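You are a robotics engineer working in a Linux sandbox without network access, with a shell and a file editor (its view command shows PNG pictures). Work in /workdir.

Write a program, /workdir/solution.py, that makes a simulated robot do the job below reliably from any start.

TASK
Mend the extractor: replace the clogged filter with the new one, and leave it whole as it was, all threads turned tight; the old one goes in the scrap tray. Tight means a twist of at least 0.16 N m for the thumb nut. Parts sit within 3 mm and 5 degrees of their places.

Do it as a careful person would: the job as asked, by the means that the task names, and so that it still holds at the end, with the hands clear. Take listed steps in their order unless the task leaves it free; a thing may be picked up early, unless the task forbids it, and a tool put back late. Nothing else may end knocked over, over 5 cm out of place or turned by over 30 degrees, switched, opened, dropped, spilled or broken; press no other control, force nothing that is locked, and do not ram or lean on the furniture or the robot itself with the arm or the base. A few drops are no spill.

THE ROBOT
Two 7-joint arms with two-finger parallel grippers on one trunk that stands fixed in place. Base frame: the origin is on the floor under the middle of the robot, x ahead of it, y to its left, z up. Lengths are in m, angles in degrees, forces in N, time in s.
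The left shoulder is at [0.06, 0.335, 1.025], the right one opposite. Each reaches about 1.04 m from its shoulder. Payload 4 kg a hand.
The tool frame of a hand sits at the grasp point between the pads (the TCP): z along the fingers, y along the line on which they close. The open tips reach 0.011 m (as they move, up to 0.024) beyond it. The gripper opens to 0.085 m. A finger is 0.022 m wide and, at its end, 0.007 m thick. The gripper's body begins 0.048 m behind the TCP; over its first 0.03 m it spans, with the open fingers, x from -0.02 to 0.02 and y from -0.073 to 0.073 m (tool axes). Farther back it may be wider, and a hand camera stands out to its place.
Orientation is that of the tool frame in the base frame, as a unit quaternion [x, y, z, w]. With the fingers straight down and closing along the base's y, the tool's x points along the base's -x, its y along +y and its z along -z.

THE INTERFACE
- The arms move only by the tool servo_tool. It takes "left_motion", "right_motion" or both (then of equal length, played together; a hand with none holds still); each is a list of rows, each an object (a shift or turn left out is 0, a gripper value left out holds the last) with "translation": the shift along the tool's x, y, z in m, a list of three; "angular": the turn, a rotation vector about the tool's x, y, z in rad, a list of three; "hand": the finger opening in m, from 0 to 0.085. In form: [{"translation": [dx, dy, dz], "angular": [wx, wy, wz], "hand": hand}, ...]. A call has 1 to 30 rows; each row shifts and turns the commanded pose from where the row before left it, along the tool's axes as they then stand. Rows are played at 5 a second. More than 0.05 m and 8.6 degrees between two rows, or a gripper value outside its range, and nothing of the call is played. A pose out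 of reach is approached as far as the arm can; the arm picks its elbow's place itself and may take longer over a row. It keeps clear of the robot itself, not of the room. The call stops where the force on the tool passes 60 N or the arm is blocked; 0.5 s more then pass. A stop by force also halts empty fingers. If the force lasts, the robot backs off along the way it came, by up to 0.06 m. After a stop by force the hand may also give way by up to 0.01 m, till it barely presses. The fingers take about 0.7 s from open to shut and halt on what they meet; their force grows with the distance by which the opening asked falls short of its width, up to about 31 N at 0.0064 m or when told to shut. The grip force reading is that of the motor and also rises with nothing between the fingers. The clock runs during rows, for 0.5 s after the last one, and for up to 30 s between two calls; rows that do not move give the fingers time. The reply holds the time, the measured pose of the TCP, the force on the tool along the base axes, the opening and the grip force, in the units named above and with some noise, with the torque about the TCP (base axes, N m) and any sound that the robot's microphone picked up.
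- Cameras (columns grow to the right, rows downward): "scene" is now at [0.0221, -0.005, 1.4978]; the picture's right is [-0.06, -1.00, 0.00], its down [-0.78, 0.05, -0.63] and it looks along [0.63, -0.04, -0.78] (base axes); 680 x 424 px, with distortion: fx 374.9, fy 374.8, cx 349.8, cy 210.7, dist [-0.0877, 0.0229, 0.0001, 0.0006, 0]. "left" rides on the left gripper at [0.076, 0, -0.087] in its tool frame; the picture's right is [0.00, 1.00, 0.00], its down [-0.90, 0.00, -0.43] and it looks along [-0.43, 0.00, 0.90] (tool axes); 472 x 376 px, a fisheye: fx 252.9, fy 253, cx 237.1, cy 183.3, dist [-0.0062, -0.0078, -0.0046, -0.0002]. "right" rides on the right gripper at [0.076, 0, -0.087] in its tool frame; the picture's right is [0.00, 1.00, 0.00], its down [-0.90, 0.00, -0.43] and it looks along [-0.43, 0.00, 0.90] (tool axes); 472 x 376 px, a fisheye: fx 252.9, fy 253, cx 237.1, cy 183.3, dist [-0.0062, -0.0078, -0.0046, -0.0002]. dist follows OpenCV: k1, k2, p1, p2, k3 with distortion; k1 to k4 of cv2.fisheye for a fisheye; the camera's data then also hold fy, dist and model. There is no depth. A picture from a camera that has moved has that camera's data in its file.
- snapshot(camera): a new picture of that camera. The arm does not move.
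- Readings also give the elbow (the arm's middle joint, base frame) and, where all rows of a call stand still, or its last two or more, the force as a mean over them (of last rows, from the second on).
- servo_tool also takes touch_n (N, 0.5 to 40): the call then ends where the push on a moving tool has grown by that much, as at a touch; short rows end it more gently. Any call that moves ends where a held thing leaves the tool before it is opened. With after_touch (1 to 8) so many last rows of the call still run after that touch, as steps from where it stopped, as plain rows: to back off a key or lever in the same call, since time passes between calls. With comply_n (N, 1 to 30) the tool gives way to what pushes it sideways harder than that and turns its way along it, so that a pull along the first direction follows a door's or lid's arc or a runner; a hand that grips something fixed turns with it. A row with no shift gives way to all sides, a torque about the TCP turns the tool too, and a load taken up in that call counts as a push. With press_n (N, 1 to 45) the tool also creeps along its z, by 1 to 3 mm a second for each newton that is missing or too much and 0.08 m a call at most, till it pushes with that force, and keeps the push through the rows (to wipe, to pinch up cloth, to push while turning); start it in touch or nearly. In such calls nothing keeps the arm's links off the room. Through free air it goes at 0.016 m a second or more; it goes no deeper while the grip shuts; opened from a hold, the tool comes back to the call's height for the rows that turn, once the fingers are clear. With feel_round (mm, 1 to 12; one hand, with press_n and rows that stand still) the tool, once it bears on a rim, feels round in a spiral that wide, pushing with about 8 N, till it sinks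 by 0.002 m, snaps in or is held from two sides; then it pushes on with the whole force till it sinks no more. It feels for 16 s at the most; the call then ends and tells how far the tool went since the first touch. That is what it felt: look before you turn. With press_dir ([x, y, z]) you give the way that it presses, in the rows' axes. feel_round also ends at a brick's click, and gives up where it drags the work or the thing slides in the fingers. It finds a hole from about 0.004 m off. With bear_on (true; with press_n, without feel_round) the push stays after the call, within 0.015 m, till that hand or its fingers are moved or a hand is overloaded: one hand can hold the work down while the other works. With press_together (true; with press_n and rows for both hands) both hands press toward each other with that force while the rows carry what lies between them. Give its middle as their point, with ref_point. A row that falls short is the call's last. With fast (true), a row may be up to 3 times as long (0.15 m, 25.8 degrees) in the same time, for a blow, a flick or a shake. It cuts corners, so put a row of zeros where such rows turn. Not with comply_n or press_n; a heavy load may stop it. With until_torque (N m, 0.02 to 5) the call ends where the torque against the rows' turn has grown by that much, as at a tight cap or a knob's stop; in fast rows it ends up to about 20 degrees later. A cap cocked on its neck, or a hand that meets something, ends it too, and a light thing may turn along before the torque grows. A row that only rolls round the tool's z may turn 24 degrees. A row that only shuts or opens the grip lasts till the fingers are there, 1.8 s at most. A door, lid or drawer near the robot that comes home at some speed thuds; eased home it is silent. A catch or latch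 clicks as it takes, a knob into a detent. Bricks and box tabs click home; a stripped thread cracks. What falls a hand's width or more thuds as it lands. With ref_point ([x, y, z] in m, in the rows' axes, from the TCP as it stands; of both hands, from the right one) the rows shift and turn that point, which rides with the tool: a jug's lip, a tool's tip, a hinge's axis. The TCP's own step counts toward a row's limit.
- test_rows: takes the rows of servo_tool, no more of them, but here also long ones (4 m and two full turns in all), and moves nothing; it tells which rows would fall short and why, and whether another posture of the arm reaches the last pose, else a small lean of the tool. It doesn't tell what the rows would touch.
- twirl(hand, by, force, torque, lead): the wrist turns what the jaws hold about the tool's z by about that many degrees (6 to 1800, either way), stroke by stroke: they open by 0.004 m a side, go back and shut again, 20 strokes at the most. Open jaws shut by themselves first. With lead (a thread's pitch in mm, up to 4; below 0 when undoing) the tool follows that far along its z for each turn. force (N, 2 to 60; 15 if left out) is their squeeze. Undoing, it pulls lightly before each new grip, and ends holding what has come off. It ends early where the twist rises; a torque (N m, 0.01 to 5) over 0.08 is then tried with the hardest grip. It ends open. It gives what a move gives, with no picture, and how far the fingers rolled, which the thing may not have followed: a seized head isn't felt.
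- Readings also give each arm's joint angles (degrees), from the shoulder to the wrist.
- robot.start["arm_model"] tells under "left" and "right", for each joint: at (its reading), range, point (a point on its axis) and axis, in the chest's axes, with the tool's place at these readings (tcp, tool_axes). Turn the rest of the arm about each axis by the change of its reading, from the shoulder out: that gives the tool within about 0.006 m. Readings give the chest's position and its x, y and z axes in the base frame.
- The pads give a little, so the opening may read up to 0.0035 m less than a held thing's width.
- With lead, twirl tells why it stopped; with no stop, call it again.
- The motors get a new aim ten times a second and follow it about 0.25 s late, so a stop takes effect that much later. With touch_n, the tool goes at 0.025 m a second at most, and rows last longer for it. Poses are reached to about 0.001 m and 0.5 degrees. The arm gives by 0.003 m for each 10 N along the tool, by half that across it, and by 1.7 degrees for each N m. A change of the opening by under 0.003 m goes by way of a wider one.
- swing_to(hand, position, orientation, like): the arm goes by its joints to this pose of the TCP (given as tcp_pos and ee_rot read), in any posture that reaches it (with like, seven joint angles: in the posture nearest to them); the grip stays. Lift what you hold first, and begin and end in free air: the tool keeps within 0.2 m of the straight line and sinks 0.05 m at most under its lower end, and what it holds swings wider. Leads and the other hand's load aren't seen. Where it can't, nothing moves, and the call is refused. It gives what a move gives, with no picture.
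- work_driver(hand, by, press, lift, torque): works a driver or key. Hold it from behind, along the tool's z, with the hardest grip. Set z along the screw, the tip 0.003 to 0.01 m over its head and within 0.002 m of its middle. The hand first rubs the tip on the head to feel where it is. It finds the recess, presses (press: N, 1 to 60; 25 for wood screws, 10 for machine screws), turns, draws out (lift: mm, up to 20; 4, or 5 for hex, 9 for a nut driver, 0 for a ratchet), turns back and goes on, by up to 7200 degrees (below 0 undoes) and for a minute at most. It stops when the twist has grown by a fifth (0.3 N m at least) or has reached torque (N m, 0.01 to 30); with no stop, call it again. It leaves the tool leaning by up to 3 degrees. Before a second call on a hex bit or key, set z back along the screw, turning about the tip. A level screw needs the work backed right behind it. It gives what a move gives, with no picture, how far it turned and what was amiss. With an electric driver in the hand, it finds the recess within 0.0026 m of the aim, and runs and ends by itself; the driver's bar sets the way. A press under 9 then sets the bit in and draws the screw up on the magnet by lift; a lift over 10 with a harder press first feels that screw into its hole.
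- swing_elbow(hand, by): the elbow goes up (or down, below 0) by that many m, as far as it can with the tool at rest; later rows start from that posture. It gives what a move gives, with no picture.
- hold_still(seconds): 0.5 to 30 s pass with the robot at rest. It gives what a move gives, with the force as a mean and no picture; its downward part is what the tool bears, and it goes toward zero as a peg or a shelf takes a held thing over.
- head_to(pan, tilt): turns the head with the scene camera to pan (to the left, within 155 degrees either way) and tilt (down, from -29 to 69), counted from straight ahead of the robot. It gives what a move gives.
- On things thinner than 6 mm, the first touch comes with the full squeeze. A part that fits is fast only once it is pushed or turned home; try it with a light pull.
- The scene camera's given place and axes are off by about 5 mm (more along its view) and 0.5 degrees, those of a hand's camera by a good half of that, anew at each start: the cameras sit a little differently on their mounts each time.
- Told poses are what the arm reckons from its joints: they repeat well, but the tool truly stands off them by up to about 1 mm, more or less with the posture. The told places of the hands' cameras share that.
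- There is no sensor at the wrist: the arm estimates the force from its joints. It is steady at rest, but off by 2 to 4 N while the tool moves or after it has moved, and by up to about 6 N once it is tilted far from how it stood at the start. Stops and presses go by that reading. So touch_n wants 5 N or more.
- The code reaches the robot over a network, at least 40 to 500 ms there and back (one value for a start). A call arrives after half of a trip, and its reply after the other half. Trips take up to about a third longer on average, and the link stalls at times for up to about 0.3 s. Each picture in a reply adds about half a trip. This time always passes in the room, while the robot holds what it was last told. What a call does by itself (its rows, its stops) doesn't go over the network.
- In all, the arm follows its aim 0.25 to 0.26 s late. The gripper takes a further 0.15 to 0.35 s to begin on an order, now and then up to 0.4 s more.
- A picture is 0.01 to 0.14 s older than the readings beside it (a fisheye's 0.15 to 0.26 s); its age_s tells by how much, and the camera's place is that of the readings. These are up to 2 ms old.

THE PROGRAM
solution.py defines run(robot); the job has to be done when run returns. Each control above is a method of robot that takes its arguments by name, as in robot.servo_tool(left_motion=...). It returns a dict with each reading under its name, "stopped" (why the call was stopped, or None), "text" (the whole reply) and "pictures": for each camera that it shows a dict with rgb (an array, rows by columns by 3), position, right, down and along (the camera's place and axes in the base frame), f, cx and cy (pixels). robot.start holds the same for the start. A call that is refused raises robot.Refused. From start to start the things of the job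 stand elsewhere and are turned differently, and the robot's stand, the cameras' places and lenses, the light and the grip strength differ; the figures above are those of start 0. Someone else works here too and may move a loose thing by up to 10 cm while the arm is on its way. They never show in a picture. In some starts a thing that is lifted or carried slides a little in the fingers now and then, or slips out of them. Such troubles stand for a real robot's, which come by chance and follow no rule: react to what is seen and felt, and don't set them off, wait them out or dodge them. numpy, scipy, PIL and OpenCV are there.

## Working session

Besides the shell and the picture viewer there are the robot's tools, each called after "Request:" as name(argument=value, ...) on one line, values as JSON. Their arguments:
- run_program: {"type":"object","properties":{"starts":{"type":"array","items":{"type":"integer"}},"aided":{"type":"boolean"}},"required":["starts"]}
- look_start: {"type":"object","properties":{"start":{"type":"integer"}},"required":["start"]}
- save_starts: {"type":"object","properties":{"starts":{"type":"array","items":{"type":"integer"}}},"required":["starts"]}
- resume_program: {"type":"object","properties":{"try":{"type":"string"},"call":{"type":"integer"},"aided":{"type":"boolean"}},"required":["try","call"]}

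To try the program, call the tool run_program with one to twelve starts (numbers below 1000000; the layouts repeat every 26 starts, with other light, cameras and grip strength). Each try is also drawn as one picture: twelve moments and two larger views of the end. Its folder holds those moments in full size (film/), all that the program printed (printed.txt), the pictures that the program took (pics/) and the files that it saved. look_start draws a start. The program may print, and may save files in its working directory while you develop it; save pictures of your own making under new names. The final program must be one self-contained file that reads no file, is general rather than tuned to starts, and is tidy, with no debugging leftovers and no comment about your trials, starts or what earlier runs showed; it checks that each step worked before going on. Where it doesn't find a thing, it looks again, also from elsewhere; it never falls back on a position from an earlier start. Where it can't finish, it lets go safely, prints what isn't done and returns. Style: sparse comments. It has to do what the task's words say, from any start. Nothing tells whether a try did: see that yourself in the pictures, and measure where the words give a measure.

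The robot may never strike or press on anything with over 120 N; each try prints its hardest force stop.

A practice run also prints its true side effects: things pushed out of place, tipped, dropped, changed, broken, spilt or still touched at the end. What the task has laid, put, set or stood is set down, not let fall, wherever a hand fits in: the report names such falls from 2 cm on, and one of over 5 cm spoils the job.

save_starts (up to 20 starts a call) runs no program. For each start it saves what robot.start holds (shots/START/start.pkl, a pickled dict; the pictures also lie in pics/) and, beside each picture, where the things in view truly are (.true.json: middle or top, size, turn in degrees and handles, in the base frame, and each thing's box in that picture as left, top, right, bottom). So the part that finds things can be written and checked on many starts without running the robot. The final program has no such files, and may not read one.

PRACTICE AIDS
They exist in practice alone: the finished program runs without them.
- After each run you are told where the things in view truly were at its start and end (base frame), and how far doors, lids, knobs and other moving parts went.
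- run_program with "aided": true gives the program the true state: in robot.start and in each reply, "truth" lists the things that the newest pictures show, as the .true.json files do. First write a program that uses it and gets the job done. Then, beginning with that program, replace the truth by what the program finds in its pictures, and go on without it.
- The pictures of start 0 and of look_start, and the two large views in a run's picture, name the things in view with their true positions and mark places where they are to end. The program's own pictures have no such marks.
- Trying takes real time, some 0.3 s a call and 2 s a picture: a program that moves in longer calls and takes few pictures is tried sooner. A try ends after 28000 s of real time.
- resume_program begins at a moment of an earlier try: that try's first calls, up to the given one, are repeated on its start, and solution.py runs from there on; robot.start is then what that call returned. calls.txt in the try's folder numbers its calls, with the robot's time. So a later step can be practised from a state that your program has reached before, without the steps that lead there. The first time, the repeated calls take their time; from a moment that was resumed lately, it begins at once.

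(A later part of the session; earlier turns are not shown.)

Request:
run_program(starts=[12,13,14,15,17,18,19,20,21,23,24,25], aided=true)

```text
start 12: the program ran to its end; ended at 998 s after 533 calls; force stops 0; side effects: fx nut0 on the floor; picture: runs/015_start12/film.png
truly, at the start (base frame, m): new filter middle [0.641, -0.327, 0.752], turned -80.0 degrees; filter guard middle [0.598, -0.105, 0.83], turned -90.0 degrees; thumb nut middle [0.598, -0.032, 0.831], turned -90.0 degrees; thumb nut middle [0.598, -0.178, 0.831], turned -90.0 degrees; clogged filter middle [0.598, -0.105, 0.804], turned -90.0 degrees; scrap top [0.577, 0.078, 0.744], turned -92.0 degrees; scrap tray middle [0.577, 0.078, 0.755], turned -92.0 degrees; fume extractor middle [0.598, -0.105, 0.787], turned -90.0 degrees; green lead middle [0.473, 0.372, 0.742]; pink mailer left inner wall middle [0.548, -0.54, 0.741], turned to -0.0 degrees (shut 90.0, open 0.0); red lead middle [0.573, 0.372, 0.742]; pink mailer left wall top middle [0.548, -0.57, 0.741], turned to -0.0 degrees (shut 90.0, open 0.0)
truly, at the end (base frame, m): new filter middle [0.598, -0.106, 0.804], turned -90.0 degrees; filter guard middle [0.598, -0.105, 0.83], turned -90.0 degrees; thumb nut middle [0.598, -0.179, 0.831], turned 103.0 degrees; clogged filter middle [0.565, 0.078, 0.756], turned -92.0 degrees; scrap top [0.577, 0.078, 0.744], turned -92.0 degrees; green lead middle [0.473, 0.372, 0.742]; green plug middle [0.451, 0.494, 0.746], turned -86.0 degrees; green plug middle [0.495, 0.494, 0.746], turned -98.0 degrees; red lead middle [0.573, 0.372, 0.742]; red plug middle [0.551, 0.494, 0.746], turned -82.0 degrees; pink mailer left inner wall middle [0.548, -0.54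, 0.741], turned to -0.0 degrees (shut 90.0, open 0.0); red plug middle [0.595, 0.494, 0.746], turned -96.0 degrees; pink mailer left wall top middle [0.548, -0.57, 0.741], turned to -0.0 degrees (shut 90.0, open 0.0); pink mailer left front ear middle [0.47, -0.609, 0.741], turned to -0.0 degrees (shut 90.0, open 0.0); pink mailer left outer wall middle [0.548, -0.601, 0.741], turned to -0.0 degrees (shut 90.0, open 0.0); pink mailer left back ear middle [0.626, -0.61, 0.741], turned to 0.0 degrees (shut 90.0, open 0.0)
truly, parts that move: pink mailer left inner wall turns from 90 (shut) to 0 (open) degrees: -0 at the start, -0 to -0 on the way, -0 at the end; pink mailer left wall top turns from 90 (shut) to 0 (open) degrees: -0 at the start, -0 to -0 on the way, -0 at the end; pink mailer left front ear turns from 90 (shut) to 0 (open) degrees: -0 at the start, -0 to -0 on the way, -0 at the end; pink mailer left outer wall turns from 90 (shut) to 0 (open) degrees: -0 at the start, -0 to -0 on the way, -0 at the end; pink mailer left back ear turns from 90 (shut) to 0 (open) degrees: 0 at the start, 0 to 0 on the way, 0 at the end; pink mailer front wall turns from 90 (shut) to 0 (open) degrees: 0 at the start, 0 to 0 on the way, 0 at the end; pink mailer left lid wing turns from 90 (shut) to 0 (open) degrees: 0 at the start, 0 to 0 on the way, 0 at the end; pink mailer lid turns from 90 (shut) to 0 (open) degrees: -0 at the start, -0 to -0 on the way, -0 at the end
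Done: find the parts.
Done: calibrate the right camera.
Done: calibrate the left camera.
Trying to take off the left thumb nut: the thumb nut slipped out of the fingers
Trying to take off the left thumb nut: the thumb nut is not to be seen
Done: take off the left thumb nut.
Done: take off the right thumb nut.
Done: take off the guard.
Done: put the clogged filter in the scrap tray.
Trying to fit the new filter: the new filter is no longer there
Done: fit the new filter.
Done: fit the guard.
Done: fit and tighten the right thumb nut.
Trying to fit and tighten the left thumb nut: the thumb nut is not to be seen
Trying to fit and tighten the left thumb nut: the thumb nut is not to be seen
Trying to fit and tighten the left thumb nut: the thumb nut is not to be seen
Trying to fit and tighten the left thumb nut: the thumb nut is not to be seen
Trying to fit and tighten the left thumb nut: the thumb nut is not to be seen
Trying to fit and tighten the left thumb nut: the thumb nut is not to be seen
Trying to fit and tighten the left thumb nut: the thumb nut is not to be seen
Trying to fit and tighten the left thumb nut: the thumb nut is not to be seen
Not done: could not fit and tighten the left thumb nut; the later steps are left undone too.
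Done: clear the left hand.
Done: clear the right hand.

start 13: the program crashed; ended at 2001 s after 312 calls; force stops 0; side effects: fx guard is still touched; picture: runs/015_start13/film.png
truly, at the start (base frame, m): new filter middle [0.588, -0.224, 0.752], turned 73.0 degrees; filter guard middle [0.648, -0.005, 0.83], turned -90.0 degrees; thumb nut middle [0.648, 0.068, 0.831], turned -90.0 degrees; thumb nut middle [0.648, -0.078, 0.831], turned -90.0 degrees; clogged filter middle [0.648, -0.005, 0.804], turned -90.0 degrees; scrap top [0.61, 0.203, 0.744], turned -100.0 degrees; scrap tray middle [0.61, 0.203, 0.755], turned -100.0 degrees; fume extractor middle [0.648, -0.005, 0.787], turned -90.0 degrees
truly, at the end (base frame, m): new filter middle [0.588, -0.224, 0.752], turned 73.0 degrees; filter guard middle [0.492, -0.037, 0.787], turned -90.0 degrees; thumb nut middle [0.533, 0.091, 0.749], turned 41.0 degrees; thumb nut middle [0.492, -0.165, 0.749], turned -13.0 degrees; clogged filter middle [0.649, -0.009, 0.804], turned -87.0 degrees; scrap top [0.61, 0.203, 0.744], turned -100.0 degrees; fume extractor middle [0.649, -0.009, 0.787], turned -87.0 degrees; scrap tray middle [0.61, 0.203, 0.755], turned -100.0 degrees; green lead middle [0.523, 0.472, 0.742]; green plug middle [0.501, 0.594, 0.746], turned -86.0 degrees; red lead middle [0.623, 0.472, 0.742]; green plug middle [0.545, 0.594, 0.746], turned -98.0 degrees; red plug middle [0.601, 0.594, 0.746], turned -82.0 degrees; leaflet middle [0.893, -0.055, 0.873], turned -75.0 degrees; red plug middle [0.645, 0.594, 0.746], turned -96.0 degrees; pink mailer left inner wall middle [0.598, -0.44, 0.741], turned to -0.0 degrees (shut 90.0, open 0.0)
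truly, parts that move: pink mailer left front ear turns from 90 (shut) to 0 (open) degrees: -0 at the start, -0 to -0 on the way, -0 at the end; pink mailer left inner wall turns from 90 (shut) to 0 (open) degrees: -0 at the start, -0 to -0 on the way, -0 at the end; pink mailer left wall top turns from 90 (shut) to 0 (open) degrees: -0 at the start, -0 to -0 on the way, -0 at the end; pink mailer left outer wall turns from 90 (shut) to 0 (open) degrees: -0 at the start, -0 to -0 on the way, -0 at the end; pink mailer front wall turns from 90 (shut) to 0 (open) degrees: 0 at the start, 0 to 0 on the way, 0 at the end; pink mailer left back ear turns from 90 (shut) to 0 (open) degrees: 0 at the start, 0 to 0 on the way, 0 at the end
Done: find the parts.
Trying to calibrate the right camera: the guard is not where it was
Done: calibrate the right camera.
Done: calibrate the left camera.
Done: take off the left thumb nut.
Trying to take off the right thumb nut: the thumb nut does not come off
Trying to take off the right thumb nut: the thumb nut does not come off
Trying to take off the right thumb nut: the thumb nut does not come off
Done: take off the right thumb nut.
Traceback (most recent call last):
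  File "solution.py", line 1435, in run
    try: _run0(_Robot(robot))
         ~~~~~^^^^^^^^^^^^^^^
  File "solution.py", line 1344, in run
    if not job.persist(aim, *step):
           ~~~~~~~~~~~^^^^^^^^^^^^
  File "solution.py", line 1316, in persist
    if step(*arguments):
       ~~~~^^^^^^^^^^^^
  File "solution.py", line 1230, in take_guard_off
    self.put_aside(arm)
    ~~~~~~~~~~~~~~^^^^^
  File "solution.py", line 1070, in put_aside
    if self.set_down(arm, barred[-1], self.turns(arm.load)):
       ~~~~~~~~~~~~~^^^^^^^^^^^^^^^^^^^^^^^^^^^^^^^^^^^^^^^
  File "solution.py", line 1424, in f
    try: r = f0(s, *a, **k)
             ~~^^^^^^^^^^^^
  File "solution.py", line 1049, in set_down
    self.hover(arm, target, turns)
    ~~~~~~~~~~^^^^^^^^^^^^^^^^^^^^
  File "solution.py", line 1424, in f
    try: r = f0(s, *a, **k)
             ~~^^^^^^^^^^^^
  File "solution.py", line 1043, in hover
    arm.look()
    ~~~~~~~~^^
  File "solution.py", line 547, in look
    self.view = view = View(self.robot.snapshot(camera=self.side)['pictures'][self.side])
                            ~~~~~~~~~~~~~~~~~~~^^^^^^^^^^^^^^^^^^
  File "solution.py", line 1362, in f
    if _S['t'] > 2000: raise SystemError('too long')
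                       ^^^^^^^^^^^^^^^^^^^^^^^^^^^^^
SystemError: too long

start 14: the program ran to its end; ended at 938 s after 404 calls; force stops 0; side effects: none; picture: runs/015_start14/film.png
truly, at the start (base frame, m): new filter middle [0.693, -0.258, 0.752], turned -148.0 degrees; filter guard middle [0.698, -0.055, 0.83], turned -90.0 degrees; thumb nut middle [0.698, 0.018, 0.831], turned -90.0 degrees; thumb nut middle [0.698, -0.128, 0.831], turned -90.0 degrees; clogged filter middle [0.698, -0.055, 0.804], turned -90.0 degrees; scrap top [0.679, 0.134, 0.744], turned -93.0 degrees; scrap tray middle [0.679, 0.134, 0.755], turned -93.0 degrees; fume extractor middle [0.698, -0.055, 0.787], turned -90.0 degrees; pink mailer left inner wall middle [0.648, -0.49, 0.741], turned to -0.0 degrees (shut 90.0, open 0.0); pink mailer left front ear middle [0.57, -0.56, 0.741], turned to -0.0 degrees (shut 90.0, open 0.0); pink mailer left wall top middle [0.648, -0.52, 0.741], turned to -0.0 degrees (shut 90.0, open 0.0); green lead middle [0.573, 0.422, 0.742]
truly, at the end (base frame, m): new filter middle [0.697, -0.055, 0.804], turned -90.0 degrees; filter guard middle [0.698, -0.055, 0.83], turned -90.0 degrees; thumb nut middle [0.697, 0.018, 0.831], turned -85.0 degrees; thumb nut middle [0.697, -0.128, 0.831], turned 108.0 degrees; clogged filter middle [0.667, 0.135, 0.756], turned -93.0 degrees; scrap top [0.679, 0.134, 0.744], turned -93.0 degrees; green lead middle [0.573, 0.422, 0.742]; green plug middle [0.551, 0.544, 0.746], turned -86.0 degrees; green plug middle [0.595, 0.544, 0.746], turned -98.0 degrees; pink mailer left front ear middle [0.57, -0.56, 0.741], turned to -0.0 degrees (shut 90.0, open 0.0); pink mailer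 left inner wall middle [0.648, -0.49, 0.741], turned to -0.0 degrees (shut 90.0, open 0.0); red lead middle [0.673, 0.422, 0.742]; pink mailer left wall top middle [0.648, -0.52, 0.741], turned to -0.0 degrees (shut 90.0, open 0.0); red plug middle [0.651, 0.544, 0.746], turned -82.0 degrees; pink mailer left outer wall middle [0.648, -0.551, 0.741], turned to -0.0 degrees (shut 90.0, open 0.0); red plug middle [0.695, 0.544, 0.746], turned -96.0 degrees
truly, parts that move: pink mailer left inner wall turns from 90 (shut) to 0 (open) degrees: -0 at the start, -0 to -0 on the way, -0 at the end; pink mailer left front ear turns from 90 (shut) to 0 (open) degrees: -0 at the start, -0 to -0 on the way, -0 at the end; pink mailer left wall top turns from 90 (shut) to 0 (open) degrees: -0 at the start, -0 to -0 on the way, -0 at the end; pink mailer left outer wall turns from 90 (shut) to 0 (open) degrees: -0 at the start, -0 to -0 on the way, -0 at the end; pink mailer front wall turns from 90 (shut) to 0 (open) degrees: 0 at the start, 0 to 0 on the way, 0 at the end; pink mailer left back ear turns from 90 (shut) to 0 (open) degrees: 0 at the start, 0 to 0 on the way, 0 at the end; pink mailer left lid wing turns from 90 (shut) to 0 (open) degrees: 0 at the start, 0 to 0 on the way, 0 at the end
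Done: find the parts.
Done: calibrate the right camera.
Done: calibrate the left camera.
Done: take off the left thumb nut.
Done: take off the right thumb nut.
Done: take off the guard.
Done: put the clogged filter in the scrap tray.
Done: fit the new filter.
Done: fit the guard.
Done: fit and tighten the right thumb nut.
Done: fit and tighten the left thumb nut.
Done: see that the clogged filter is still in the scrap tray.
Done: clear the left hand.
Done: clear the right hand.

start 15: the program ran to its end; ended at 1003 s after 457 calls; force stops 0; side effects: none; picture: runs/015_start15/film.png
truly, at the start (base frame, m): new filter middle [0.718, -0.3, 0.752], turned -130.0 degrees; filter guard middle [0.698, -0.055, 0.83], turned -90.0 degrees; thumb nut middle [0.698, 0.018, 0.831], turned -90.0 degrees; thumb nut middle [0.698, -0.128, 0.831], turned -90.0 degrees; clogged filter middle [0.698, -0.055, 0.804], turned -90.0 degrees; scrap top [0.632, 0.147, 0.744], turned -94.0 degrees; fume extractor middle [0.698, -0.055, 0.787], turned -90.0 degrees; pink mailer left inner wall middle [0.648, -0.49, 0.741], turned to -0.0 degrees (shut 90.0, open 0.0); scrap tray middle [0.632, 0.147, 0.755], turned -94.0 degrees; pink mailer left wall top middle [0.648, -0.52, 0.741], turned to -0.0 degrees (shut 90.0, open 0.0); pink mailer left front ear middle [0.57, -0.56, 0.741], turned to -0.0 degrees (shut 90.0, open 0.0); pink mailer left outer wall middle [0.648, -0.551, 0.741], turned to -0.0 degrees (shut 90.0, open 0.0)
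truly, at the end (base frame, m): new filter middle [0.697, -0.054, 0.804], turned -90.0 degrees; filter guard middle [0.698, -0.055, 0.83], turned -90.0 degrees; thumb nut middle [0.697, 0.018, 0.831], turned -86.0 degrees; thumb nut middle [0.697, -0.128, 0.831], turned 103.0 degrees; clogged filter middle [0.621, 0.148, 0.756], turned -94.0 degrees; scrap top [0.632, 0.147, 0.744], turned -94.0 degrees; green lead middle [0.573, 0.422, 0.742]; green plug middle [0.551, 0.544, 0.746], turned -86.0 degrees; pink mailer left front ear middle [0.57, -0.56, 0.741], turned to -0.0 degrees (shut 90.0, open 0.0); green plug middle [0.595, 0.544, 0.746], turned -98.0 degrees; pink mailer left inner wall middle [0.648, -0.49, 0.741], turned to -0.0 degrees (shut 90.0, open 0.0); red lead middle [0.673, 0.422, 0.742]; pink mailer left wall top middle [0.648, -0.52, 0.741], turned to -0.0 degrees (shut 90.0, open 0.0); red plug middle [0.651, 0.544, 0.746], turned -82.0 degrees; pink mailer left outer wall middle [0.648, -0.551, 0.741], turned to -0.0 degrees (shut 90.0, open 0.0); pink mailer front wall middle [0.569, -0.665, 0.741], turned to 0.0 degrees (shut 90.0, open 0.0)
truly, parts that move: pink mailer left inner wall turns from 90 (shut) to 0 (open) degrees: -0 at the start, -0 to -0 on the way, -0 at the end; pink mailer left wall top turns from 90 (shut) to 0 (open) degrees: -0 at the start, -0 to -0 on the way, -0 at the end; pink mailer left front ear turns from 90 (shut) to 0 (open) degrees: -0 at the start, -0 to -0 on the way, -0 at the end; pink mailer left outer wall turns from 90 (shut) to 0 (open) degrees: -0 at the start, -0 to -0 on the way, -0 at the end; pink mailer front wall turns from 90 (shut) to 0 (open) degrees: 0 at the start, 0 to 0 on the way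, 0 at the end; pink mailer left back ear turns from 90 (shut) to 0 (open) degrees: 0 at the start, 0 to 0 on the way, 0 at the end; pink mailer left lid wing turns from 90 (shut) to 0 (open) degrees: 0 at the start, 0 to 0 on the way, 0 at the end
Done: find the parts.
Done: calibrate the right camera.
Done: calibrate the left camera.
Done: take off the left thumb nut.
Done: take off the right thumb nut.
Done: take off the guard.
Done: put the clogged filter in the scrap tray.
Done: fit the new filter.
Done: fit the guard.
Trying to fit and tighten the right thumb nut: the thumb nut is not seen in the fingers
While clearing the right hand: the thumb nut is not seen in the fingers
While clearing the right hand: the thumb nut does not get down onto the bench
Done: fit and tighten the right thumb nut.
Done: fit and tighten the left thumb nut.
Done: see that the clogged filter is still in the scrap tray.
Done: clear the left hand.
Done: clear the right hand.

start 17: the program ran to its end; ended at 859 s after 394 calls; force stops 0; side effects: none; picture: runs/015_start17/film.png
truly, at the start (base frame, m): new filter middle [0.704, -0.318, 0.752], turned 125.0 degrees; filter guard middle [0.698, -0.005, 0.83], turned -90.0 degrees; thumb nut middle [0.698, 0.068, 0.831], turned -90.0 degrees; thumb nut middle [0.698, -0.078, 0.831], turned -90.0 degrees; clogged filter middle [0.698, -0.005, 0.804], turned -90.0 degrees; scrap top [0.731, 0.188, 0.744], turned -89.0 degrees; pink mailer left inner wall middle [0.648, -0.44, 0.741], turned to -0.0 degrees (shut 90.0, open 0.0); fume extractor middle [0.698, -0.005, 0.787], turned -90.0 degrees; pink mailer left front ear middle [0.57, -0.51, 0.741], turned to -0.0 degrees (shut 90.0, open 0.0); pink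 mailer left wall top middle [0.648, -0.47, 0.741], turned to -0.0 degrees (shut 90.0, open 0.0); scrap tray middle [0.731, 0.188, 0.755], turned -89.0 degrees; pink mailer left outer wall middle [0.648, -0.501, 0.741], turned to -0.0 degrees (shut 90.0, open 0.0)
truly, at the end (base frame, m): new filter middle [0.697, -0.004, 0.804], turned 91.0 degrees; filter guard middle [0.697, -0.004, 0.83], turned -90.0 degrees; thumb nut middle [0.696, 0.068, 0.831], turned -18.0 degrees; thumb nut middle [0.697, -0.078, 0.831], turned 126.0 degrees; clogged filter middle [0.719, 0.189, 0.756], turned -89.0 degrees; scrap top [0.731, 0.188, 0.744], turned -89.0 degrees; green lead middle [0.573, 0.472, 0.742]; pink mailer left front ear middle [0.57, -0.51, 0.741], turned to -0.0 degrees (shut 90.0, open 0.0); green plug middle [0.551, 0.594, 0.746], turned -86.0 degrees; pink mailer left inner wall middle [0.648, -0.44, 0.741], turned to -0.0 degrees (shut 90.0, open 0.0); pink mailer left wall top middle [0.648, -0.47, 0.741], turned to -0.0 degrees (shut 90.0, open 0.0); pink mailer left outer wall middle [0.648, -0.501, 0.741], turned to -0.0 degrees (shut 90.0, open 0.0); green plug middle [0.595, 0.594, 0.746], turned -98.0 degrees; red lead middle [0.673, 0.472, 0.742]; pink mailer front wall middle [0.569, -0.615, 0.741], turned to 0.0 degrees (shut 90.0, open 0.0); red plug middle [0.651, 0.594, 0.746], turned -82.0 degrees
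truly, parts that move: pink mailer left inner wall turns from 90 (shut) to 0 (open) degrees: -0 at the start, -0 to -0 on the way, -0 at the end; pink mailer left front ear turns from 90 (shut) to 0 (open) degrees: -0 at the start, -0 to -0 on the way, -0 at the end; pink mailer left wall top turns from 90 (shut) to 0 (open) degrees: -0 at the start, -0 to -0 on the way, -0 at the end; pink mailer left outer wall turns from 90 (shut) to 0 (open) degrees: -0 at the start, -0 to -0 on the way, -0 at the end; pink mailer front wall turns from 90 (shut) to 0 (open) degrees: 0 at the start, 0 to 0 on the way, 0 at the end; pink mailer left back ear turns from 90 (shut) to 0 (open) degrees: 0 at the start, 0 to 0 on the way, 0 at the end; pink mailer left lid wing turns from 90 (shut) to 0 (open) degrees: 0 at the start, 0 to 0 on the way, 0 at the end; pink mailer back wall turns from 90 (shut) to 0 (open) degrees: -0 at the start, -0 to -0 on the way, -0 at the end
Done: find the parts.
Done: calibrate the right camera.
Done: calibrate the left camera.
Done: take off the left thumb nut.
Done: take off the right thumb nut.
Done: take off the guard.
Done: put the clogged filter in the scrap tray.
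Done: fit the new filter.
Done: fit the guard.
Done: fit and tighten the right thumb nut.
Done: fit and tighten the left thumb nut.
Done: see that the clogged filter is still in the scrap tray.
Done: clear the left hand.
Done: clear the right hand.

start 18: the program ran to its end; ended at 859 s after 395 calls; force stops 0; side effects: none; picture: runs/015_start18/film.png
truly, at the start (base frame, m): new filter middle [0.618, -0.256, 0.752], turned -129.0 degrees; filter guard middle [0.648, -0.055, 0.83], turned -90.0 degrees; thumb nut middle [0.648, 0.018, 0.831], turned -90.0 degrees; thumb nut middle [0.648, -0.128, 0.831], turned -90.0 degrees; clogged filter middle [0.648, -0.055, 0.804], turned -90.0 degrees; scrap top [0.578, 0.173, 0.744], turned -89.0 degrees; scrap tray middle [0.578, 0.173, 0.755], turned -89.0 degrees; fume extractor middle [0.648, -0.055, 0.787], turned -90.0 degrees
truly, at the end (base frame, m): new filter middle [0.648, -0.054, 0.804], turned -90.0 degrees; filter guard middle [0.648, -0.054, 0.83], turned -90.0 degrees; thumb nut middle [0.648, 0.018, 0.831], turned -23.0 degrees; thumb nut middle [0.648, -0.128, 0.831], turned 102.0 degrees; clogged filter middle [0.565, 0.172, 0.756], turned -89.0 degrees; scrap top [0.578, 0.173, 0.744], turned -89.0 degrees; green lead middle [0.523, 0.422, 0.742]; green plug middle [0.501, 0.544, 0.746], turned -86.0 degrees; green plug middle [0.545, 0.544, 0.746], turned -98.0 degrees; pink mailer left front ear middle [0.52, -0.56, 0.741], turned to -0.0 degrees (shut 90.0, open 0.0); pink mailer left inner wall middle [0.598, -0.49, 0.741], turned to -0.0 degrees (shut 90.0, open 0.0); red lead middle [0.623, 0.422, 0.742]; pink mailer left wall top middle [0.598, -0.52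, 0.741], turned to -0.0 degrees (shut 90.0, open 0.0); red plug middle [0.601, 0.544, 0.746], turned -82.0 degrees; pink mailer left outer wall middle [0.598, -0.551, 0.741], turned to -0.0 degrees (shut 90.0, open 0.0); red plug middle [0.645, 0.544, 0.746], turned -96.0 degrees
truly, parts that move: pink mailer left front ear turns from 90 (shut) to 0 (open) degrees: -0 at the start, -0 to -0 on the way, -0 at the end; pink mailer left inner wall turns from 90 (shut) to 0 (open) degrees: -0 at the start, -0 to -0 on the way, -0 at the end; pink mailer left wall top turns from 90 (shut) to 0 (open) degrees: -0 at the start, -0 to -0 on the way, -0 at the end; pink mailer left outer wall turns from 90 (shut) to 0 (open) degrees: -0 at the start, -0 to -0 on the way, -0 at the end; pink mailer front wall turns from 90 (shut) to 0 (open) degrees: 0 at the start, 0 to 0 on the way, 0 at the end; pink mailer left back ear turns from 90 (shut) to 0 (open) degrees: 0 at the start, 0 to 0 on the way, 0 at the end; pink mailer left lid wing turns from 90 (shut) to 0 (open) degrees: 0 at the start, 0 to 0 on the way, 0 at the end
Done: find the parts.
Done: calibrate the right camera.
Done: calibrate the left camera.
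Done: take off the left thumb nut.
Done: take off the right thumb nut.
Done: take off the guard.
Done: put the clogged filter in the scrap tray.
Done: fit the new filter.
Done: fit the guard.
Done: fit and tighten the right thumb nut.
Done: fit and tighten the left thumb nut.
Done: see that the clogged filter is still in the scrap tray.
Done: clear the left hand.
Done: clear the right hand.

start 19: the program ran to its end; ended at 874 s after 411 calls; force stops 0; side effects: none; picture: runs/015_start19/film.png
truly, at the start (base frame, m): new filter middle [0.552, -0.275, 0.752], turned 64.0 degrees; filter guard middle [0.598, -0.005, 0.83], turned -90.0 degrees; thumb nut middle [0.598, 0.068, 0.831], turned -90.0 degrees; thumb nut middle [0.598, -0.078, 0.831], turned -90.0 degrees; clogged filter middle [0.598, -0.005, 0.804], turned -90.0 degrees; scrap top [0.614, 0.221, 0.744], turned -90.0 degrees; scrap tray middle [0.614, 0.221, 0.755], turned -90.0 degrees; fume extractor middle [0.598, -0.005, 0.787], turned -90.0 degrees; green lead middle [0.473, 0.472, 0.742]; red lead middle [0.573, 0.472, 0.742]
truly, at the end (base frame, m): new filter middle [0.598, -0.006, 0.804], turned 90.0 degrees; filter guard middle [0.598, -0.006, 0.83], turned -90.0 degrees; thumb nut middle [0.598, 0.068, 0.831], turned -17.0 degrees; thumb nut middle [0.597, -0.078, 0.831], turned 92.0 degrees; clogged filter middle [0.601, 0.22, 0.756], turned -90.0 degrees; scrap top [0.614, 0.221, 0.744], turned -90.0 degrees; green lead middle [0.473, 0.472, 0.742]; pink mailer left front ear middle [0.47, -0.509, 0.741], turned to -0.0 degrees (shut 90.0, open 0.0); pink mailer left inner wall middle [0.548, -0.44, 0.741], turned to -0.0 degrees (shut 90.0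, open 0.0); pink mailer left wall top middle [0.548, -0.47, 0.741], turned to -0.0 degrees (shut 90.0, open 0.0); pink mailer left outer wall middle [0.548, -0.501, 0.741], turned to -0.0 degrees (shut 90.0, open 0.0); red lead middle [0.573, 0.472, 0.742]; green plug middle [0.451, 0.594, 0.746], turned -86.0 degrees; green plug middle [0.495, 0.594, 0.746], turned -98.0 degrees; pink mailer front wall middle [0.469, -0.615, 0.741], turned to 0.0 degrees (shut 90.0, open 0.0); red plug middle [0.551, 0.594, 0.746], turned -82.0 degrees
truly, parts that move: pink mailer left front ear turns from 90 (shut) to 0 (open) degrees: -0 at the start, -0 to -0 on the way, -0 at the end; pink mailer left inner wall turns from 90 (shut) to 0 (open) degrees: -0 at the start, -0 to -0 on the way, -0 at the end; pink mailer left wall top turns from 90 (shut) to 0 (open) degrees: -0 at the start, -0 to -0 on the way, -0 at the end; pink mailer left outer wall turns from 90 (shut) to 0 (open) degrees: -0 at the start, -0 to -0 on the way, -0 at the end; pink mailer front wall turns from 90 (shut) to 0 (open) degrees: 0 at the start, 0 to 0 on the way, 0 at the end; pink mailer left back ear turns from 90 (shut) to 0 (open) degrees: 0 at the start, 0 to 0 on the way, 0 at the end; pink mailer left lid wing turns from 90 (shut) to 0 (open) degrees: 0 at the start, 0 to 0 on the way, 0 at the end
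Done: find the parts.
Trying to calibrate the right camera: the guard is not where it was
Done: calibrate the right camera.
Done: calibrate the left camera.
Done: take off the left thumb nut.
Done: take off the right thumb nut.
Done: take off the guard.
Done: put the clogged filter in the scrap tray.
Trying to fit the new filter: the new filter slipped out of the fingers
Done: fit the new filter.
Done: fit the guard.
Done: fit and tighten the right thumb nut.
Done: fit and tighten the left thumb nut.
Done: see that the clogged filter is still in the scrap tray.
Done: clear the left hand.
Done: clear the right hand.

start 20: the program ran to its end; ended at 984 s after 421 calls; force stops 0; side effects: none; picture: runs/015_start20/film.png
truly, at the start (base frame, m): new filter middle [0.593, -0.23, 0.752], turned -35.0 degrees; filter guard middle [0.648, -0.005, 0.83], turned -90.0 degrees; thumb nut middle [0.648, 0.068, 0.831], turned -90.0 degrees; thumb nut middle [0.648, -0.078, 0.831], turned -90.0 degrees; clogged filter middle [0.648, -0.005, 0.804], turned -90.0 degrees; scrap top [0.601, 0.204, 0.744], turned -79.0 degrees; scrap tray middle [0.601, 0.204, 0.755], turned -79.0 degrees; fume extractor middle [0.648, -0.005, 0.787], turned -90.0 degrees; pink mailer left inner wall middle [0.598, -0.44, 0.741], turned to -0.0 degrees (shut 90.0, open 0.0); pink mailer left wall top middle [0.598, -0.47, 0.741], turned to -0.0 degrees (shut 90.0, open 0.0); pink mailer left front ear middle [0.52, -0.51, 0.741], turned to -0.0 degrees (shut 90.0, open 0.0); pink mailer left outer wall middle [0.598, -0.501, 0.741], turned to -0.0 degrees (shut 90.0, open 0.0); pink mailer left back ear middle [0.676, -0.51, 0.741], turned to 0.0 degrees (shut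 90.0, open 0.0)
truly, at the end (base frame, m): new filter middle [0.647, -0.004, 0.804], turned -90.0 degrees; filter guard middle [0.648, -0.004, 0.83], turned -90.0 degrees; thumb nut middle [0.648, 0.068, 0.831], turned 13.0 degrees; thumb nut middle [0.648, -0.078, 0.831], turned -42.0 degrees; clogged filter middle [0.591, 0.202, 0.756], turned -78.0 degrees; scrap top [0.601, 0.204, 0.744], turned -79.0 degrees; green lead middle [0.523, 0.472, 0.742]; pink mailer left front ear middle [0.52, -0.51, 0.741], turned to -0.0 degrees (shut 90.0, open 0.0); pink mailer left inner wall middle [0.598, -0.44, 0.741], turned to -0.0 degrees (shut 90.0, open 0.0); pink mailer left wall top middle [0.598, -0.47, 0.741], turned to -0.0 degrees (shut 90.0, open 0.0); green plug middle [0.501, 0.594, 0.746], turned -86.0 degrees; pink mailer left outer wall middle [0.598, -0.501, 0.741], turned to -0.0 degrees (shut 90.0, open 0.0); red lead middle [0.623, 0.472, 0.742]; green plug middle [0.545, 0.594, 0.746], turned -98.0 degrees; pink mailer front wall middle [0.519, -0.615, 0.741], turned to 0.0 degrees (shut 90.0, open 0.0); red plug middle [0.601, 0.594, 0.746], turned -82.0 degrees
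truly, parts that move: pink mailer left inner wall turns from 90 (shut) to 0 (open) degrees: -0 at the start, -0 to -0 on the way, -0 at the end; pink mailer left wall top turns from 90 (shut) to 0 (open) degrees: -0 at the start, -0 to -0 on the way, -0 at the end; pink mailer left front ear turns from 90 (shut) to 0 (open) degrees: -0 at the start, -0 to -0 on the way, -0 at the end; pink mailer left outer wall turns from 90 (shut) to 0 (open) degrees: -0 at the start, -0 to -0 on the way, -0 at the end; pink mailer left back ear turns from 90 (shut) to 0 (open) degrees: 0 at the start, 0 to 0 on the way, 0 at the end; pink mailer front wall turns from 90 (shut) to 0 (open) degrees: 0 at the start, 0 to 0 on the way, 0 at the end; pink mailer left lid wing turns from 90 (shut) to 0 (open) degrees: 0 at the start, 0 to 0 on the way, 0 at the end
Done: find the parts.
Done: calibrate the right camera.
Trying to calibrate the left camera: the guard is not where it was
Done: calibrate the left camera.
Done: take off the left thumb nut.
Done: take off the right thumb nut.
Done: take off the guard.
Done: put the clogged filter in the scrap tray.
Done: fit the new filter.
Done: fit the guard.
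Done: fit and tighten the right thumb nut.
Done: fit and tighten the left thumb nut.
Done: see that the clogged filter is still in the scrap tray.
Done: clear the left hand.
Done: clear the right hand.

start 21: the program ran to its end; ended at 653 s after 307 calls; force stops 0; side effects: none; picture: runs/015_start21/film.png
truly, at the start (base frame, m): new filter middle [0.557, -0.276, 0.752], turned -35.0 degrees; filter guard middle [0.598, -0.055, 0.83], turned -90.0 degrees; thumb nut middle [0.598, 0.018, 0.831], turned -90.0 degrees; thumb nut middle [0.598, -0.128, 0.831], turned -90.0 degrees; clogged filter middle [0.598, -0.055, 0.804], turned -90.0 degrees; scrap top [0.589, 0.173, 0.744], turned -88.0 degrees; fume extractor middle [0.598, -0.055, 0.787], turned -90.0 degrees; scrap tray middle [0.589, 0.173, 0.755], turned -88.0 degrees; pink mailer left inner wall middle [0.548, -0.49, 0.741], turned to -0.0 degrees (shut 90.0, open 0.0); green lead middle [0.473, 0.422, 0.742]; pink mailer left wall top middle [0.548, -0.52, 0.741], turned to -0.0 degrees (shut 90.0, open 0.0); red lead middle [0.573, 0.422, 0.742]; pink mailer left outer wall middle [0.548, -0.551, 0.741], turned to -0.0 degrees (shut 90.0, open 0.0); pink mailer left front ear middle [0.47, -0.559, 0.741], turned to -0.0 degrees (shut 90.0, open 0.0)
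truly, at the end (base frame, m): new filter middle [0.598, -0.057, 0.804], turned -90.0 degrees; filter guard middle [0.598, -0.057, 0.83], turned -89.0 degrees; thumb nut middle [0.483, 0.043, 0.749], turned 39.0 degrees; thumb nut middle [0.491, -0.33, 0.749], turned -37.0 degrees; clogged filter middle [0.577, 0.171, 0.756], turned -88.0 degrees; scrap top [0.59, 0.173, 0.744], turned -88.0 degrees; green lead middle [0.473, 0.422, 0.742]; green plug middle [0.451, 0.544, 0.746], turned -86.0 degrees; red lead middle [0.573, 0.422, 0.742]; pink mailer left inner wall middle [0.548, -0.49, 0.741], turned to -0.0 degrees (shut 90.0, open 0.0); green plug middle [0.495, 0.544, 0.746], turned -98.0 degrees; pink mailer left front ear middle [0.47, -0.559, 0.741], turned to -0.0 degrees (shut 90.0, open 0.0); pink mailer left wall top middle [0.548, -0.52, 0.741], turned to -0.0 degrees (shut 90.0, open 0.0); red plug middle [0.551, 0.544, 0.746], turned -82.0 degrees; pink mailer left outer wall middle [0.548, -0.551, 0.741], turned to -0.0 degrees (shut 90.0, open 0.0); red plug middle [0.595, 0.544, 0.746], turned -96.0 degrees
truly, parts that move: pink mailer left inner wall turns from 90 (shut) to 0 (open) degrees: -0 at the start, -0 to -0 on the way, -0 at the end; pink mailer left wall top turns from 90 (shut) to 0 (open) degrees: -0 at the start, -0 to -0 on the way, -0 at the end; pink mailer left outer wall turns from 90 (shut) to 0 (open) degrees: -0 at the start, -0 to -0 on the way, -0 at the end; pink mailer left front ear turns from 90 (shut) to 0 (open) degrees: -0 at the start, -0 to -0 on the way, -0 at the end; pink mailer left back ear turns from 90 (shut) to 0 (open) degrees: 0 at the start, 0 to 0 on the way, 0 at the end; pink mailer front wall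 turns from 90 (shut) to 0 (open) degrees: 0 at the start, 0 to 0 on the way, 0 at the end; pink mailer left lid wing turns from 90 (shut) to 0 (open) degrees: 0 at the start, 0 to 0 on the way, 0 at the end
Done: find the parts.
Done: calibrate the right camera.
Done: calibrate the left camera.
Done: take off the left thumb nut.
Done: take off the right thumb nut.
Done: take off the guard.
Done: put the clogged filter in the scrap tray.
Done: fit the new filter.
Done: fit the guard.
Trying to fit and tighten the right thumb nut: the thumb nut slipped out of the fingers
Trying to fit and tighten the right thumb nut: the thumb nut is no longer there
Trying to fit and tighten the right thumb nut: the thumb nut is no longer there
Trying to fit and tighten the right thumb nut: the thumb nut is no longer there
Trying to fit and tighten the right thumb nut: the thumb nut is no longer there
Trying to fit and tighten the right thumb nut: the thumb nut is no longer there
Trying to fit and tighten the right thumb nut: the thumb nut is no longer there
Trying to fit and tighten the right thumb nut: the thumb nut is no longer there
Not done: could not fit and tighten the right thumb nut; the later steps are left undone too.
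Done: clear the left hand.
Done: clear the right hand.

start 23: the program ran to its end; ended at 1148 s after 422 calls; force stops 0; side effects: none; picture: runs/015_start23/film.png
truly, at the start (base frame, m): new filter middle [0.715, -0.133, 0.752], turned 107.0 degrees; filter guard middle [0.698, 0.095, 0.83], turned -90.0 degrees; thumb nut middle [0.698, 0.168, 0.831], turned -90.0 degrees; thumb nut middle [0.698, 0.022, 0.831], turned -90.0 degrees; clogged filter middle [0.698, 0.095, 0.804], turned -90.0 degrees; scrap top [0.641, 0.321, 0.744], turned -93.0 degrees; scrap tray middle [0.641, 0.321, 0.755], turned -93.0 degrees; pink mailer left inner wall middle [0.648, -0.34, 0.741], turned to -0.0 degrees (shut 90.0, open 0.0); fume extractor middle [0.698, 0.095, 0.787], turned -90.0 degrees; pink mailer left wall top middle [0.648, -0.37, 0.741], turned to -0.0 degrees (shut 90.0, open 0.0); pink mailer left front ear middle [0.57, -0.41, 0.741], turned to -0.0 degrees (shut 90.0, open 0.0); pink mailer left outer wall middle [0.648, -0.401, 0.741], turned to -0.0 degrees (shut 90.0, open 0.0); green lead middle [0.573, 0.572, 0.742]; pink mailer left back ear middle [0.726, -0.41, 0.741], turned to 0.0 degrees (shut 90.0, open 0.0)
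truly, at the end (base frame, m): new filter middle [0.697, 0.096, 0.804], turned 90.0 degrees; filter guard middle [0.697, 0.096, 0.83], turned -90.0 degrees; thumb nut middle [0.696, 0.168, 0.831], turned -16.0 degrees; thumb nut middle [0.697, 0.022, 0.831], turned 158.0 degrees; clogged filter middle [0.628, 0.322, 0.756], turned -93.0 degrees; scrap top [0.641, 0.321, 0.744], turned -93.0 degrees; pink mailer left front ear middle [0.57, -0.41, 0.741], turned to -0.0 degrees (shut 90.0, open 0.0); pink mailer front wall middle [0.569, -0.515, 0.741], turned to 0.0 degrees (shut 90.0, open 0.0); scrap tray middle [0.641, 0.321, 0.755], turned -93.0 degrees; green lead middle [0.573, 0.572, 0.742]; pink mailer left outer wall middle [0.648, -0.401, 0.741], turned to -0.0 degrees (shut 90.0, open 0.0); pink mailer left wall top middle [0.648, -0.37, 0.741], turned to -0.0 degrees (shut 90.0, open 0.0); pink mailer left inner wall middle [0.648, -0.34, 0.741], turned to -0.0 degrees (shut 90.0, open 0.0); pink mailer middle [0.648, -0.515, 0.741], turned -90.0 degrees; pink mailer right front ear middle [0.57, -0.621, 0.741], turned to -0.0 degrees (shut 90.0, open 0.0); red lead middle [0.673, 0.572, 0.742]
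truly, parts that move: pink mailer left inner wall turns from 90 (shut) to 0 (open) degrees: -0 at the start, -0 to -0 on the way, -0 at the end; pink mailer left wall top turns from 90 (shut) to 0 (open) degrees: -0 at the start, -0 to -0 on the way, -0 at the end; pink mailer left front ear turns from 90 (shut) to 0 (open) degrees: -0 at the start, -0 to -0 on the way, -0 at the end; pink mailer left outer wall turns from 90 (shut) to 0 (open) degrees: -0 at the start, -0 to -0 on the way, -0 at the end; pink mailer left back ear turns from 90 (shut) to 0 (open) degrees: 0 at the start, 0 to 0 on the way, 0 at the end; pink mailer front wall turns from 90 (shut) to 0 (open) degrees: 0 at the start, 0 to 0 on the way, 0 at the end; pink mailer right front ear turns from 90 (shut) to 0 (open) degrees: -0 at the start, -0 to -0 on the way, -0 at the end; pink mailer left lid wing turns from 90 (shut) to 0 (open) degrees: 0 at the start, 0 to 0 on the way, 0 at the end
Done: find the parts.
Done: calibrate the left camera.
Trying to calibrate the right camera: the guard is not where it was
Done: calibrate the right camera.
Done: take off the left thumb nut.
Done: take off the right thumb nut.
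Done: take off the guard.
Done: put the clogged filter in the scrap tray.
Trying to fit the new filter: the new filter is no longer there
Done: fit the new filter.
Done: fit the guard.
Done: fit and tighten the right thumb nut.
Done: fit and tighten the left thumb nut.
Done: see that the clogged filter is still in the scrap tray.
Done: clear the left hand.
Done: clear the right hand.

start 24: the program ran to its end; ended at 1051 s after 420 calls; force stops 0; side effects: none; picture: runs/015_start24/film.png
truly, at the start (base frame, m): new filter middle [0.664, -0.253, 0.752], turned 35.0 degrees; filter guard middle [0.648, -0.005, 0.83], turned -90.0 degrees; thumb nut middle [0.648, 0.068, 0.831], turned -90.0 degrees; thumb nut middle [0.648, -0.078, 0.831], turned -90.0 degrees; clogged filter middle [0.648, -0.005, 0.804], turned -90.0 degrees; scrap top [0.603, 0.192, 0.744], turned -97.0 degrees; fume extractor middle [0.648, -0.005, 0.787], turned -90.0 degrees; scrap tray middle [0.603, 0.192, 0.755], turned -97.0 degrees; pink mailer left inner wall middle [0.598, -0.44, 0.741], turned to -0.0 degrees (shut 90.0, open 0.0); pink mailer left wall top middle [0.598, -0.47, 0.741], turned to -0.0 degrees (shut 90.0, open 0.0); pink mailer left front ear middle [0.52, -0.51, 0.741], turned to -0.0 degrees (shut 90.0, open 0.0); pink mailer left outer wall middle [0.598, -0.501, 0.741], turned to -0.0 degrees (shut 90.0, open 0.0)
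truly, at the end (base frame, m): new filter middle [0.648, -0.004, 0.804], turned 90.0 degrees; filter guard middle [0.648, -0.004, 0.83], turned -90.0 degrees; thumb nut middle [0.648, 0.068, 0.831], turned -20.0 degrees; thumb nut middle [0.648, -0.078, 0.831], turned 89.0 degrees; clogged filter middle [0.591, 0.193, 0.756], turned -97.0 degrees; scrap top [0.603, 0.192, 0.744], turned -97.0 degrees; green lead middle [0.523, 0.472, 0.742]; pink mailer left front ear middle [0.52, -0.51, 0.741], turned to -0.0 degrees (shut 90.0, open 0.0); pink mailer left inner wall middle [0.598, -0.44, 0.741], turned to -0.0 degrees (shut 90.0, open 0.0); pink mailer left wall top middle [0.598, -0.47, 0.741], turned to -0.0 degrees (shut 90.0, open 0.0); pink mailer left outer wall middle [0.598, -0.501, 0.741], turned to -0.0 degrees (shut 90.0, open 0.0); green plug middle [0.501, 0.594, 0.746], turned -86.0 degrees; red lead middle [0.623, 0.472, 0.742]; green plug middle [0.545, 0.594, 0.746], turned -98.0 degrees; pink mailer front wall middle [0.519, -0.615, 0.741], turned to 0.0 degrees (shut 90.0, open 0.0); red plug middle [0.601, 0.594, 0.746], turned -82.0 degrees
truly, parts that move: pink mailer left inner wall turns from 90 (shut) to 0 (open) degrees: -0 at the start, -0 to -0 on the way, -0 at the end; pink mailer left wall top turns from 90 (shut) to 0 (open) degrees: -0 at the start, -0 to -0 on the way, -0 at the end; pink mailer left front ear turns from 90 (shut) to 0 (open) degrees: -0 at the start, -0 to -0 on the way, -0 at the end; pink mailer left outer wall turns from 90 (shut) to 0 (open) degrees: -0 at the start, -0 to -0 on the way, -0 at the end; pink mailer front wall turns from 90 (shut) to 0 (open) degrees: 0 at the start, 0 to 0 on the way, 0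 at the end; pink mailer left back ear turns from 90 (shut) to 0 (open) degrees: 0 at the start, 0 to 0 on the way, 0 at the end; pink mailer left lid wing turns from 90 (shut) to 0 (open) degrees: 0 at the start, 0 to 0 on the way, 0 at the end
Done: find the parts.
Done: calibrate the left camera.
Done: calibrate the right camera.
Done: take off the left thumb nut.
Done: take off the right thumb nut.
Done: take off the guard.
Done: put the clogged filter in the scrap tray.
Done: fit the new filter.
Trying to fit the guard: the guard slipped out of the fingers
Done: fit the guard.
Done: fit and tighten the right thumb nut.
Done: fit and tighten the left thumb nut.
Done: see that the clogged filter is still in the scrap tray.
Done: clear the left hand.
Done: clear the right hand.

start 25: the program ran to its end; ended at 927 s after 411 calls; force stops 0; side effects: none; picture: runs/015_start25/film.png
truly, at the start (base frame, m): new filter middle [0.736, -0.309, 0.752], turned 88.0 degrees; filter guard middle [0.698, -0.105, 0.83], turned -90.0 degrees; thumb nut middle [0.698, -0.032, 0.831], turned -90.0 degrees; thumb nut middle [0.698, -0.178, 0.831], turned -90.0 degrees; clogged filter middle [0.698, -0.105, 0.804], turned -90.0 degrees; scrap top [0.673, 0.096, 0.744], turned -95.0 degrees; scrap tray middle [0.673, 0.096, 0.755], turned -95.0 degrees; green lead middle [0.573, 0.372, 0.742]; red lead middle [0.673, 0.372, 0.742]; fume extractor middle [0.698, -0.105, 0.787], turned -90.0 degrees; green plug middle [0.551, 0.494, 0.746], turned -86.0 degrees; pink mailer left inner wall middle [0.648, -0.54, 0.741], turned to -0.0 degrees (shut 90.0, open 0.0); green plug middle [0.595, 0.494, 0.746], turned -98.0 degrees; pink mailer left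 front ear middle [0.57, -0.61, 0.741], turned to -0.0 degrees (shut 90.0, open 0.0)
truly, at the end (base frame, m): new filter middle [0.697, -0.105, 0.804], turned 91.0 degrees; filter guard middle [0.697, -0.105, 0.83], turned -89.0 degrees; thumb nut middle [0.696, -0.032, 0.831], turned -83.0 degrees; thumb nut middle [0.698, -0.178, 0.831], turned -164.0 degrees; clogged filter middle [0.661, 0.097, 0.756], turned -95.0 degrees; scrap top [0.673, 0.096, 0.744], turned -95.0 degrees; green plug middle [0.551, 0.494, 0.746], turned -86.0 degrees; green lead middle [0.573, 0.372, 0.742]; green plug middle [0.595, 0.494, 0.746], turned -98.0 degrees; red plug middle [0.651, 0.494, 0.746], turned -82.0 degrees; red lead middle [0.673, 0.372, 0.742]; pink mailer left front ear middle [0.57, -0.61, 0.741], turned to -0.0 degrees (shut 90.0, open 0.0); pink mailer left inner wall middle [0.648, -0.54, 0.741], turned to -0.0 degrees (shut 90.0, open 0.0); red plug middle [0.695, 0.494, 0.746], turned -96.0 degrees; pink mailer left wall top middle [0.648, -0.57, 0.741], turned to -0.0 degrees (shut 90.0, open 0.0); pink mailer left outer wall middle [0.648, -0.601, 0.741], turned to -0.0 degrees (shut 90.0, open 0.0)
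truly, parts that move: pink mailer left inner wall turns from 90 (shut) to 0 (open) degrees: -0 at the start, -0 to -0 on the way, -0 at the end; pink mailer left front ear turns from 90 (shut) to 0 (open) degrees: -0 at the start, -0 to -0 on the way, -0 at the end; pink mailer left wall top turns from 90 (shut) to 0 (open) degrees: -0 at the start, -0 to -0 on the way, -0 at the end; pink mailer left outer wall turns from 90 (shut) to 0 (open) degrees: -0 at the start, -0 to -0 on the way, -0 at the end; pink mailer front wall turns from 90 (shut) to 0 (open) degrees: 0 at the start, 0 to 0 on the way, 0 at the end; pink mailer left back ear turns from 90 (shut) to 0 (open) degrees: 0 at the start, 0 to 0 on the way, 0 at the end; pink mailer left lid wing turns from 90 (shut) to 0 (open) degrees: 0 at the start, 0 to 0 on the way, 0 at the end
Done: find the parts.
Trying to calibrate the right camera: the guard is not where it was
Done: calibrate the right camera.
Trying to calibrate the left camera: the guard was moved
Done: calibrate the left camera.
Done: take off the left thumb nut.
Done: take off the right thumb nut.
Done: take off the guard.
Done: put the clogged filter in the scrap tray.
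Done: fit the new filter.
Done: fit the guard.
Done: fit and tighten the right thumb nut.
Done: fit and tighten the left thumb nut.
Done: see that the clogged filter is still in the scrap tray.
Done: clear the left hand.
Done: clear the right hand.
```

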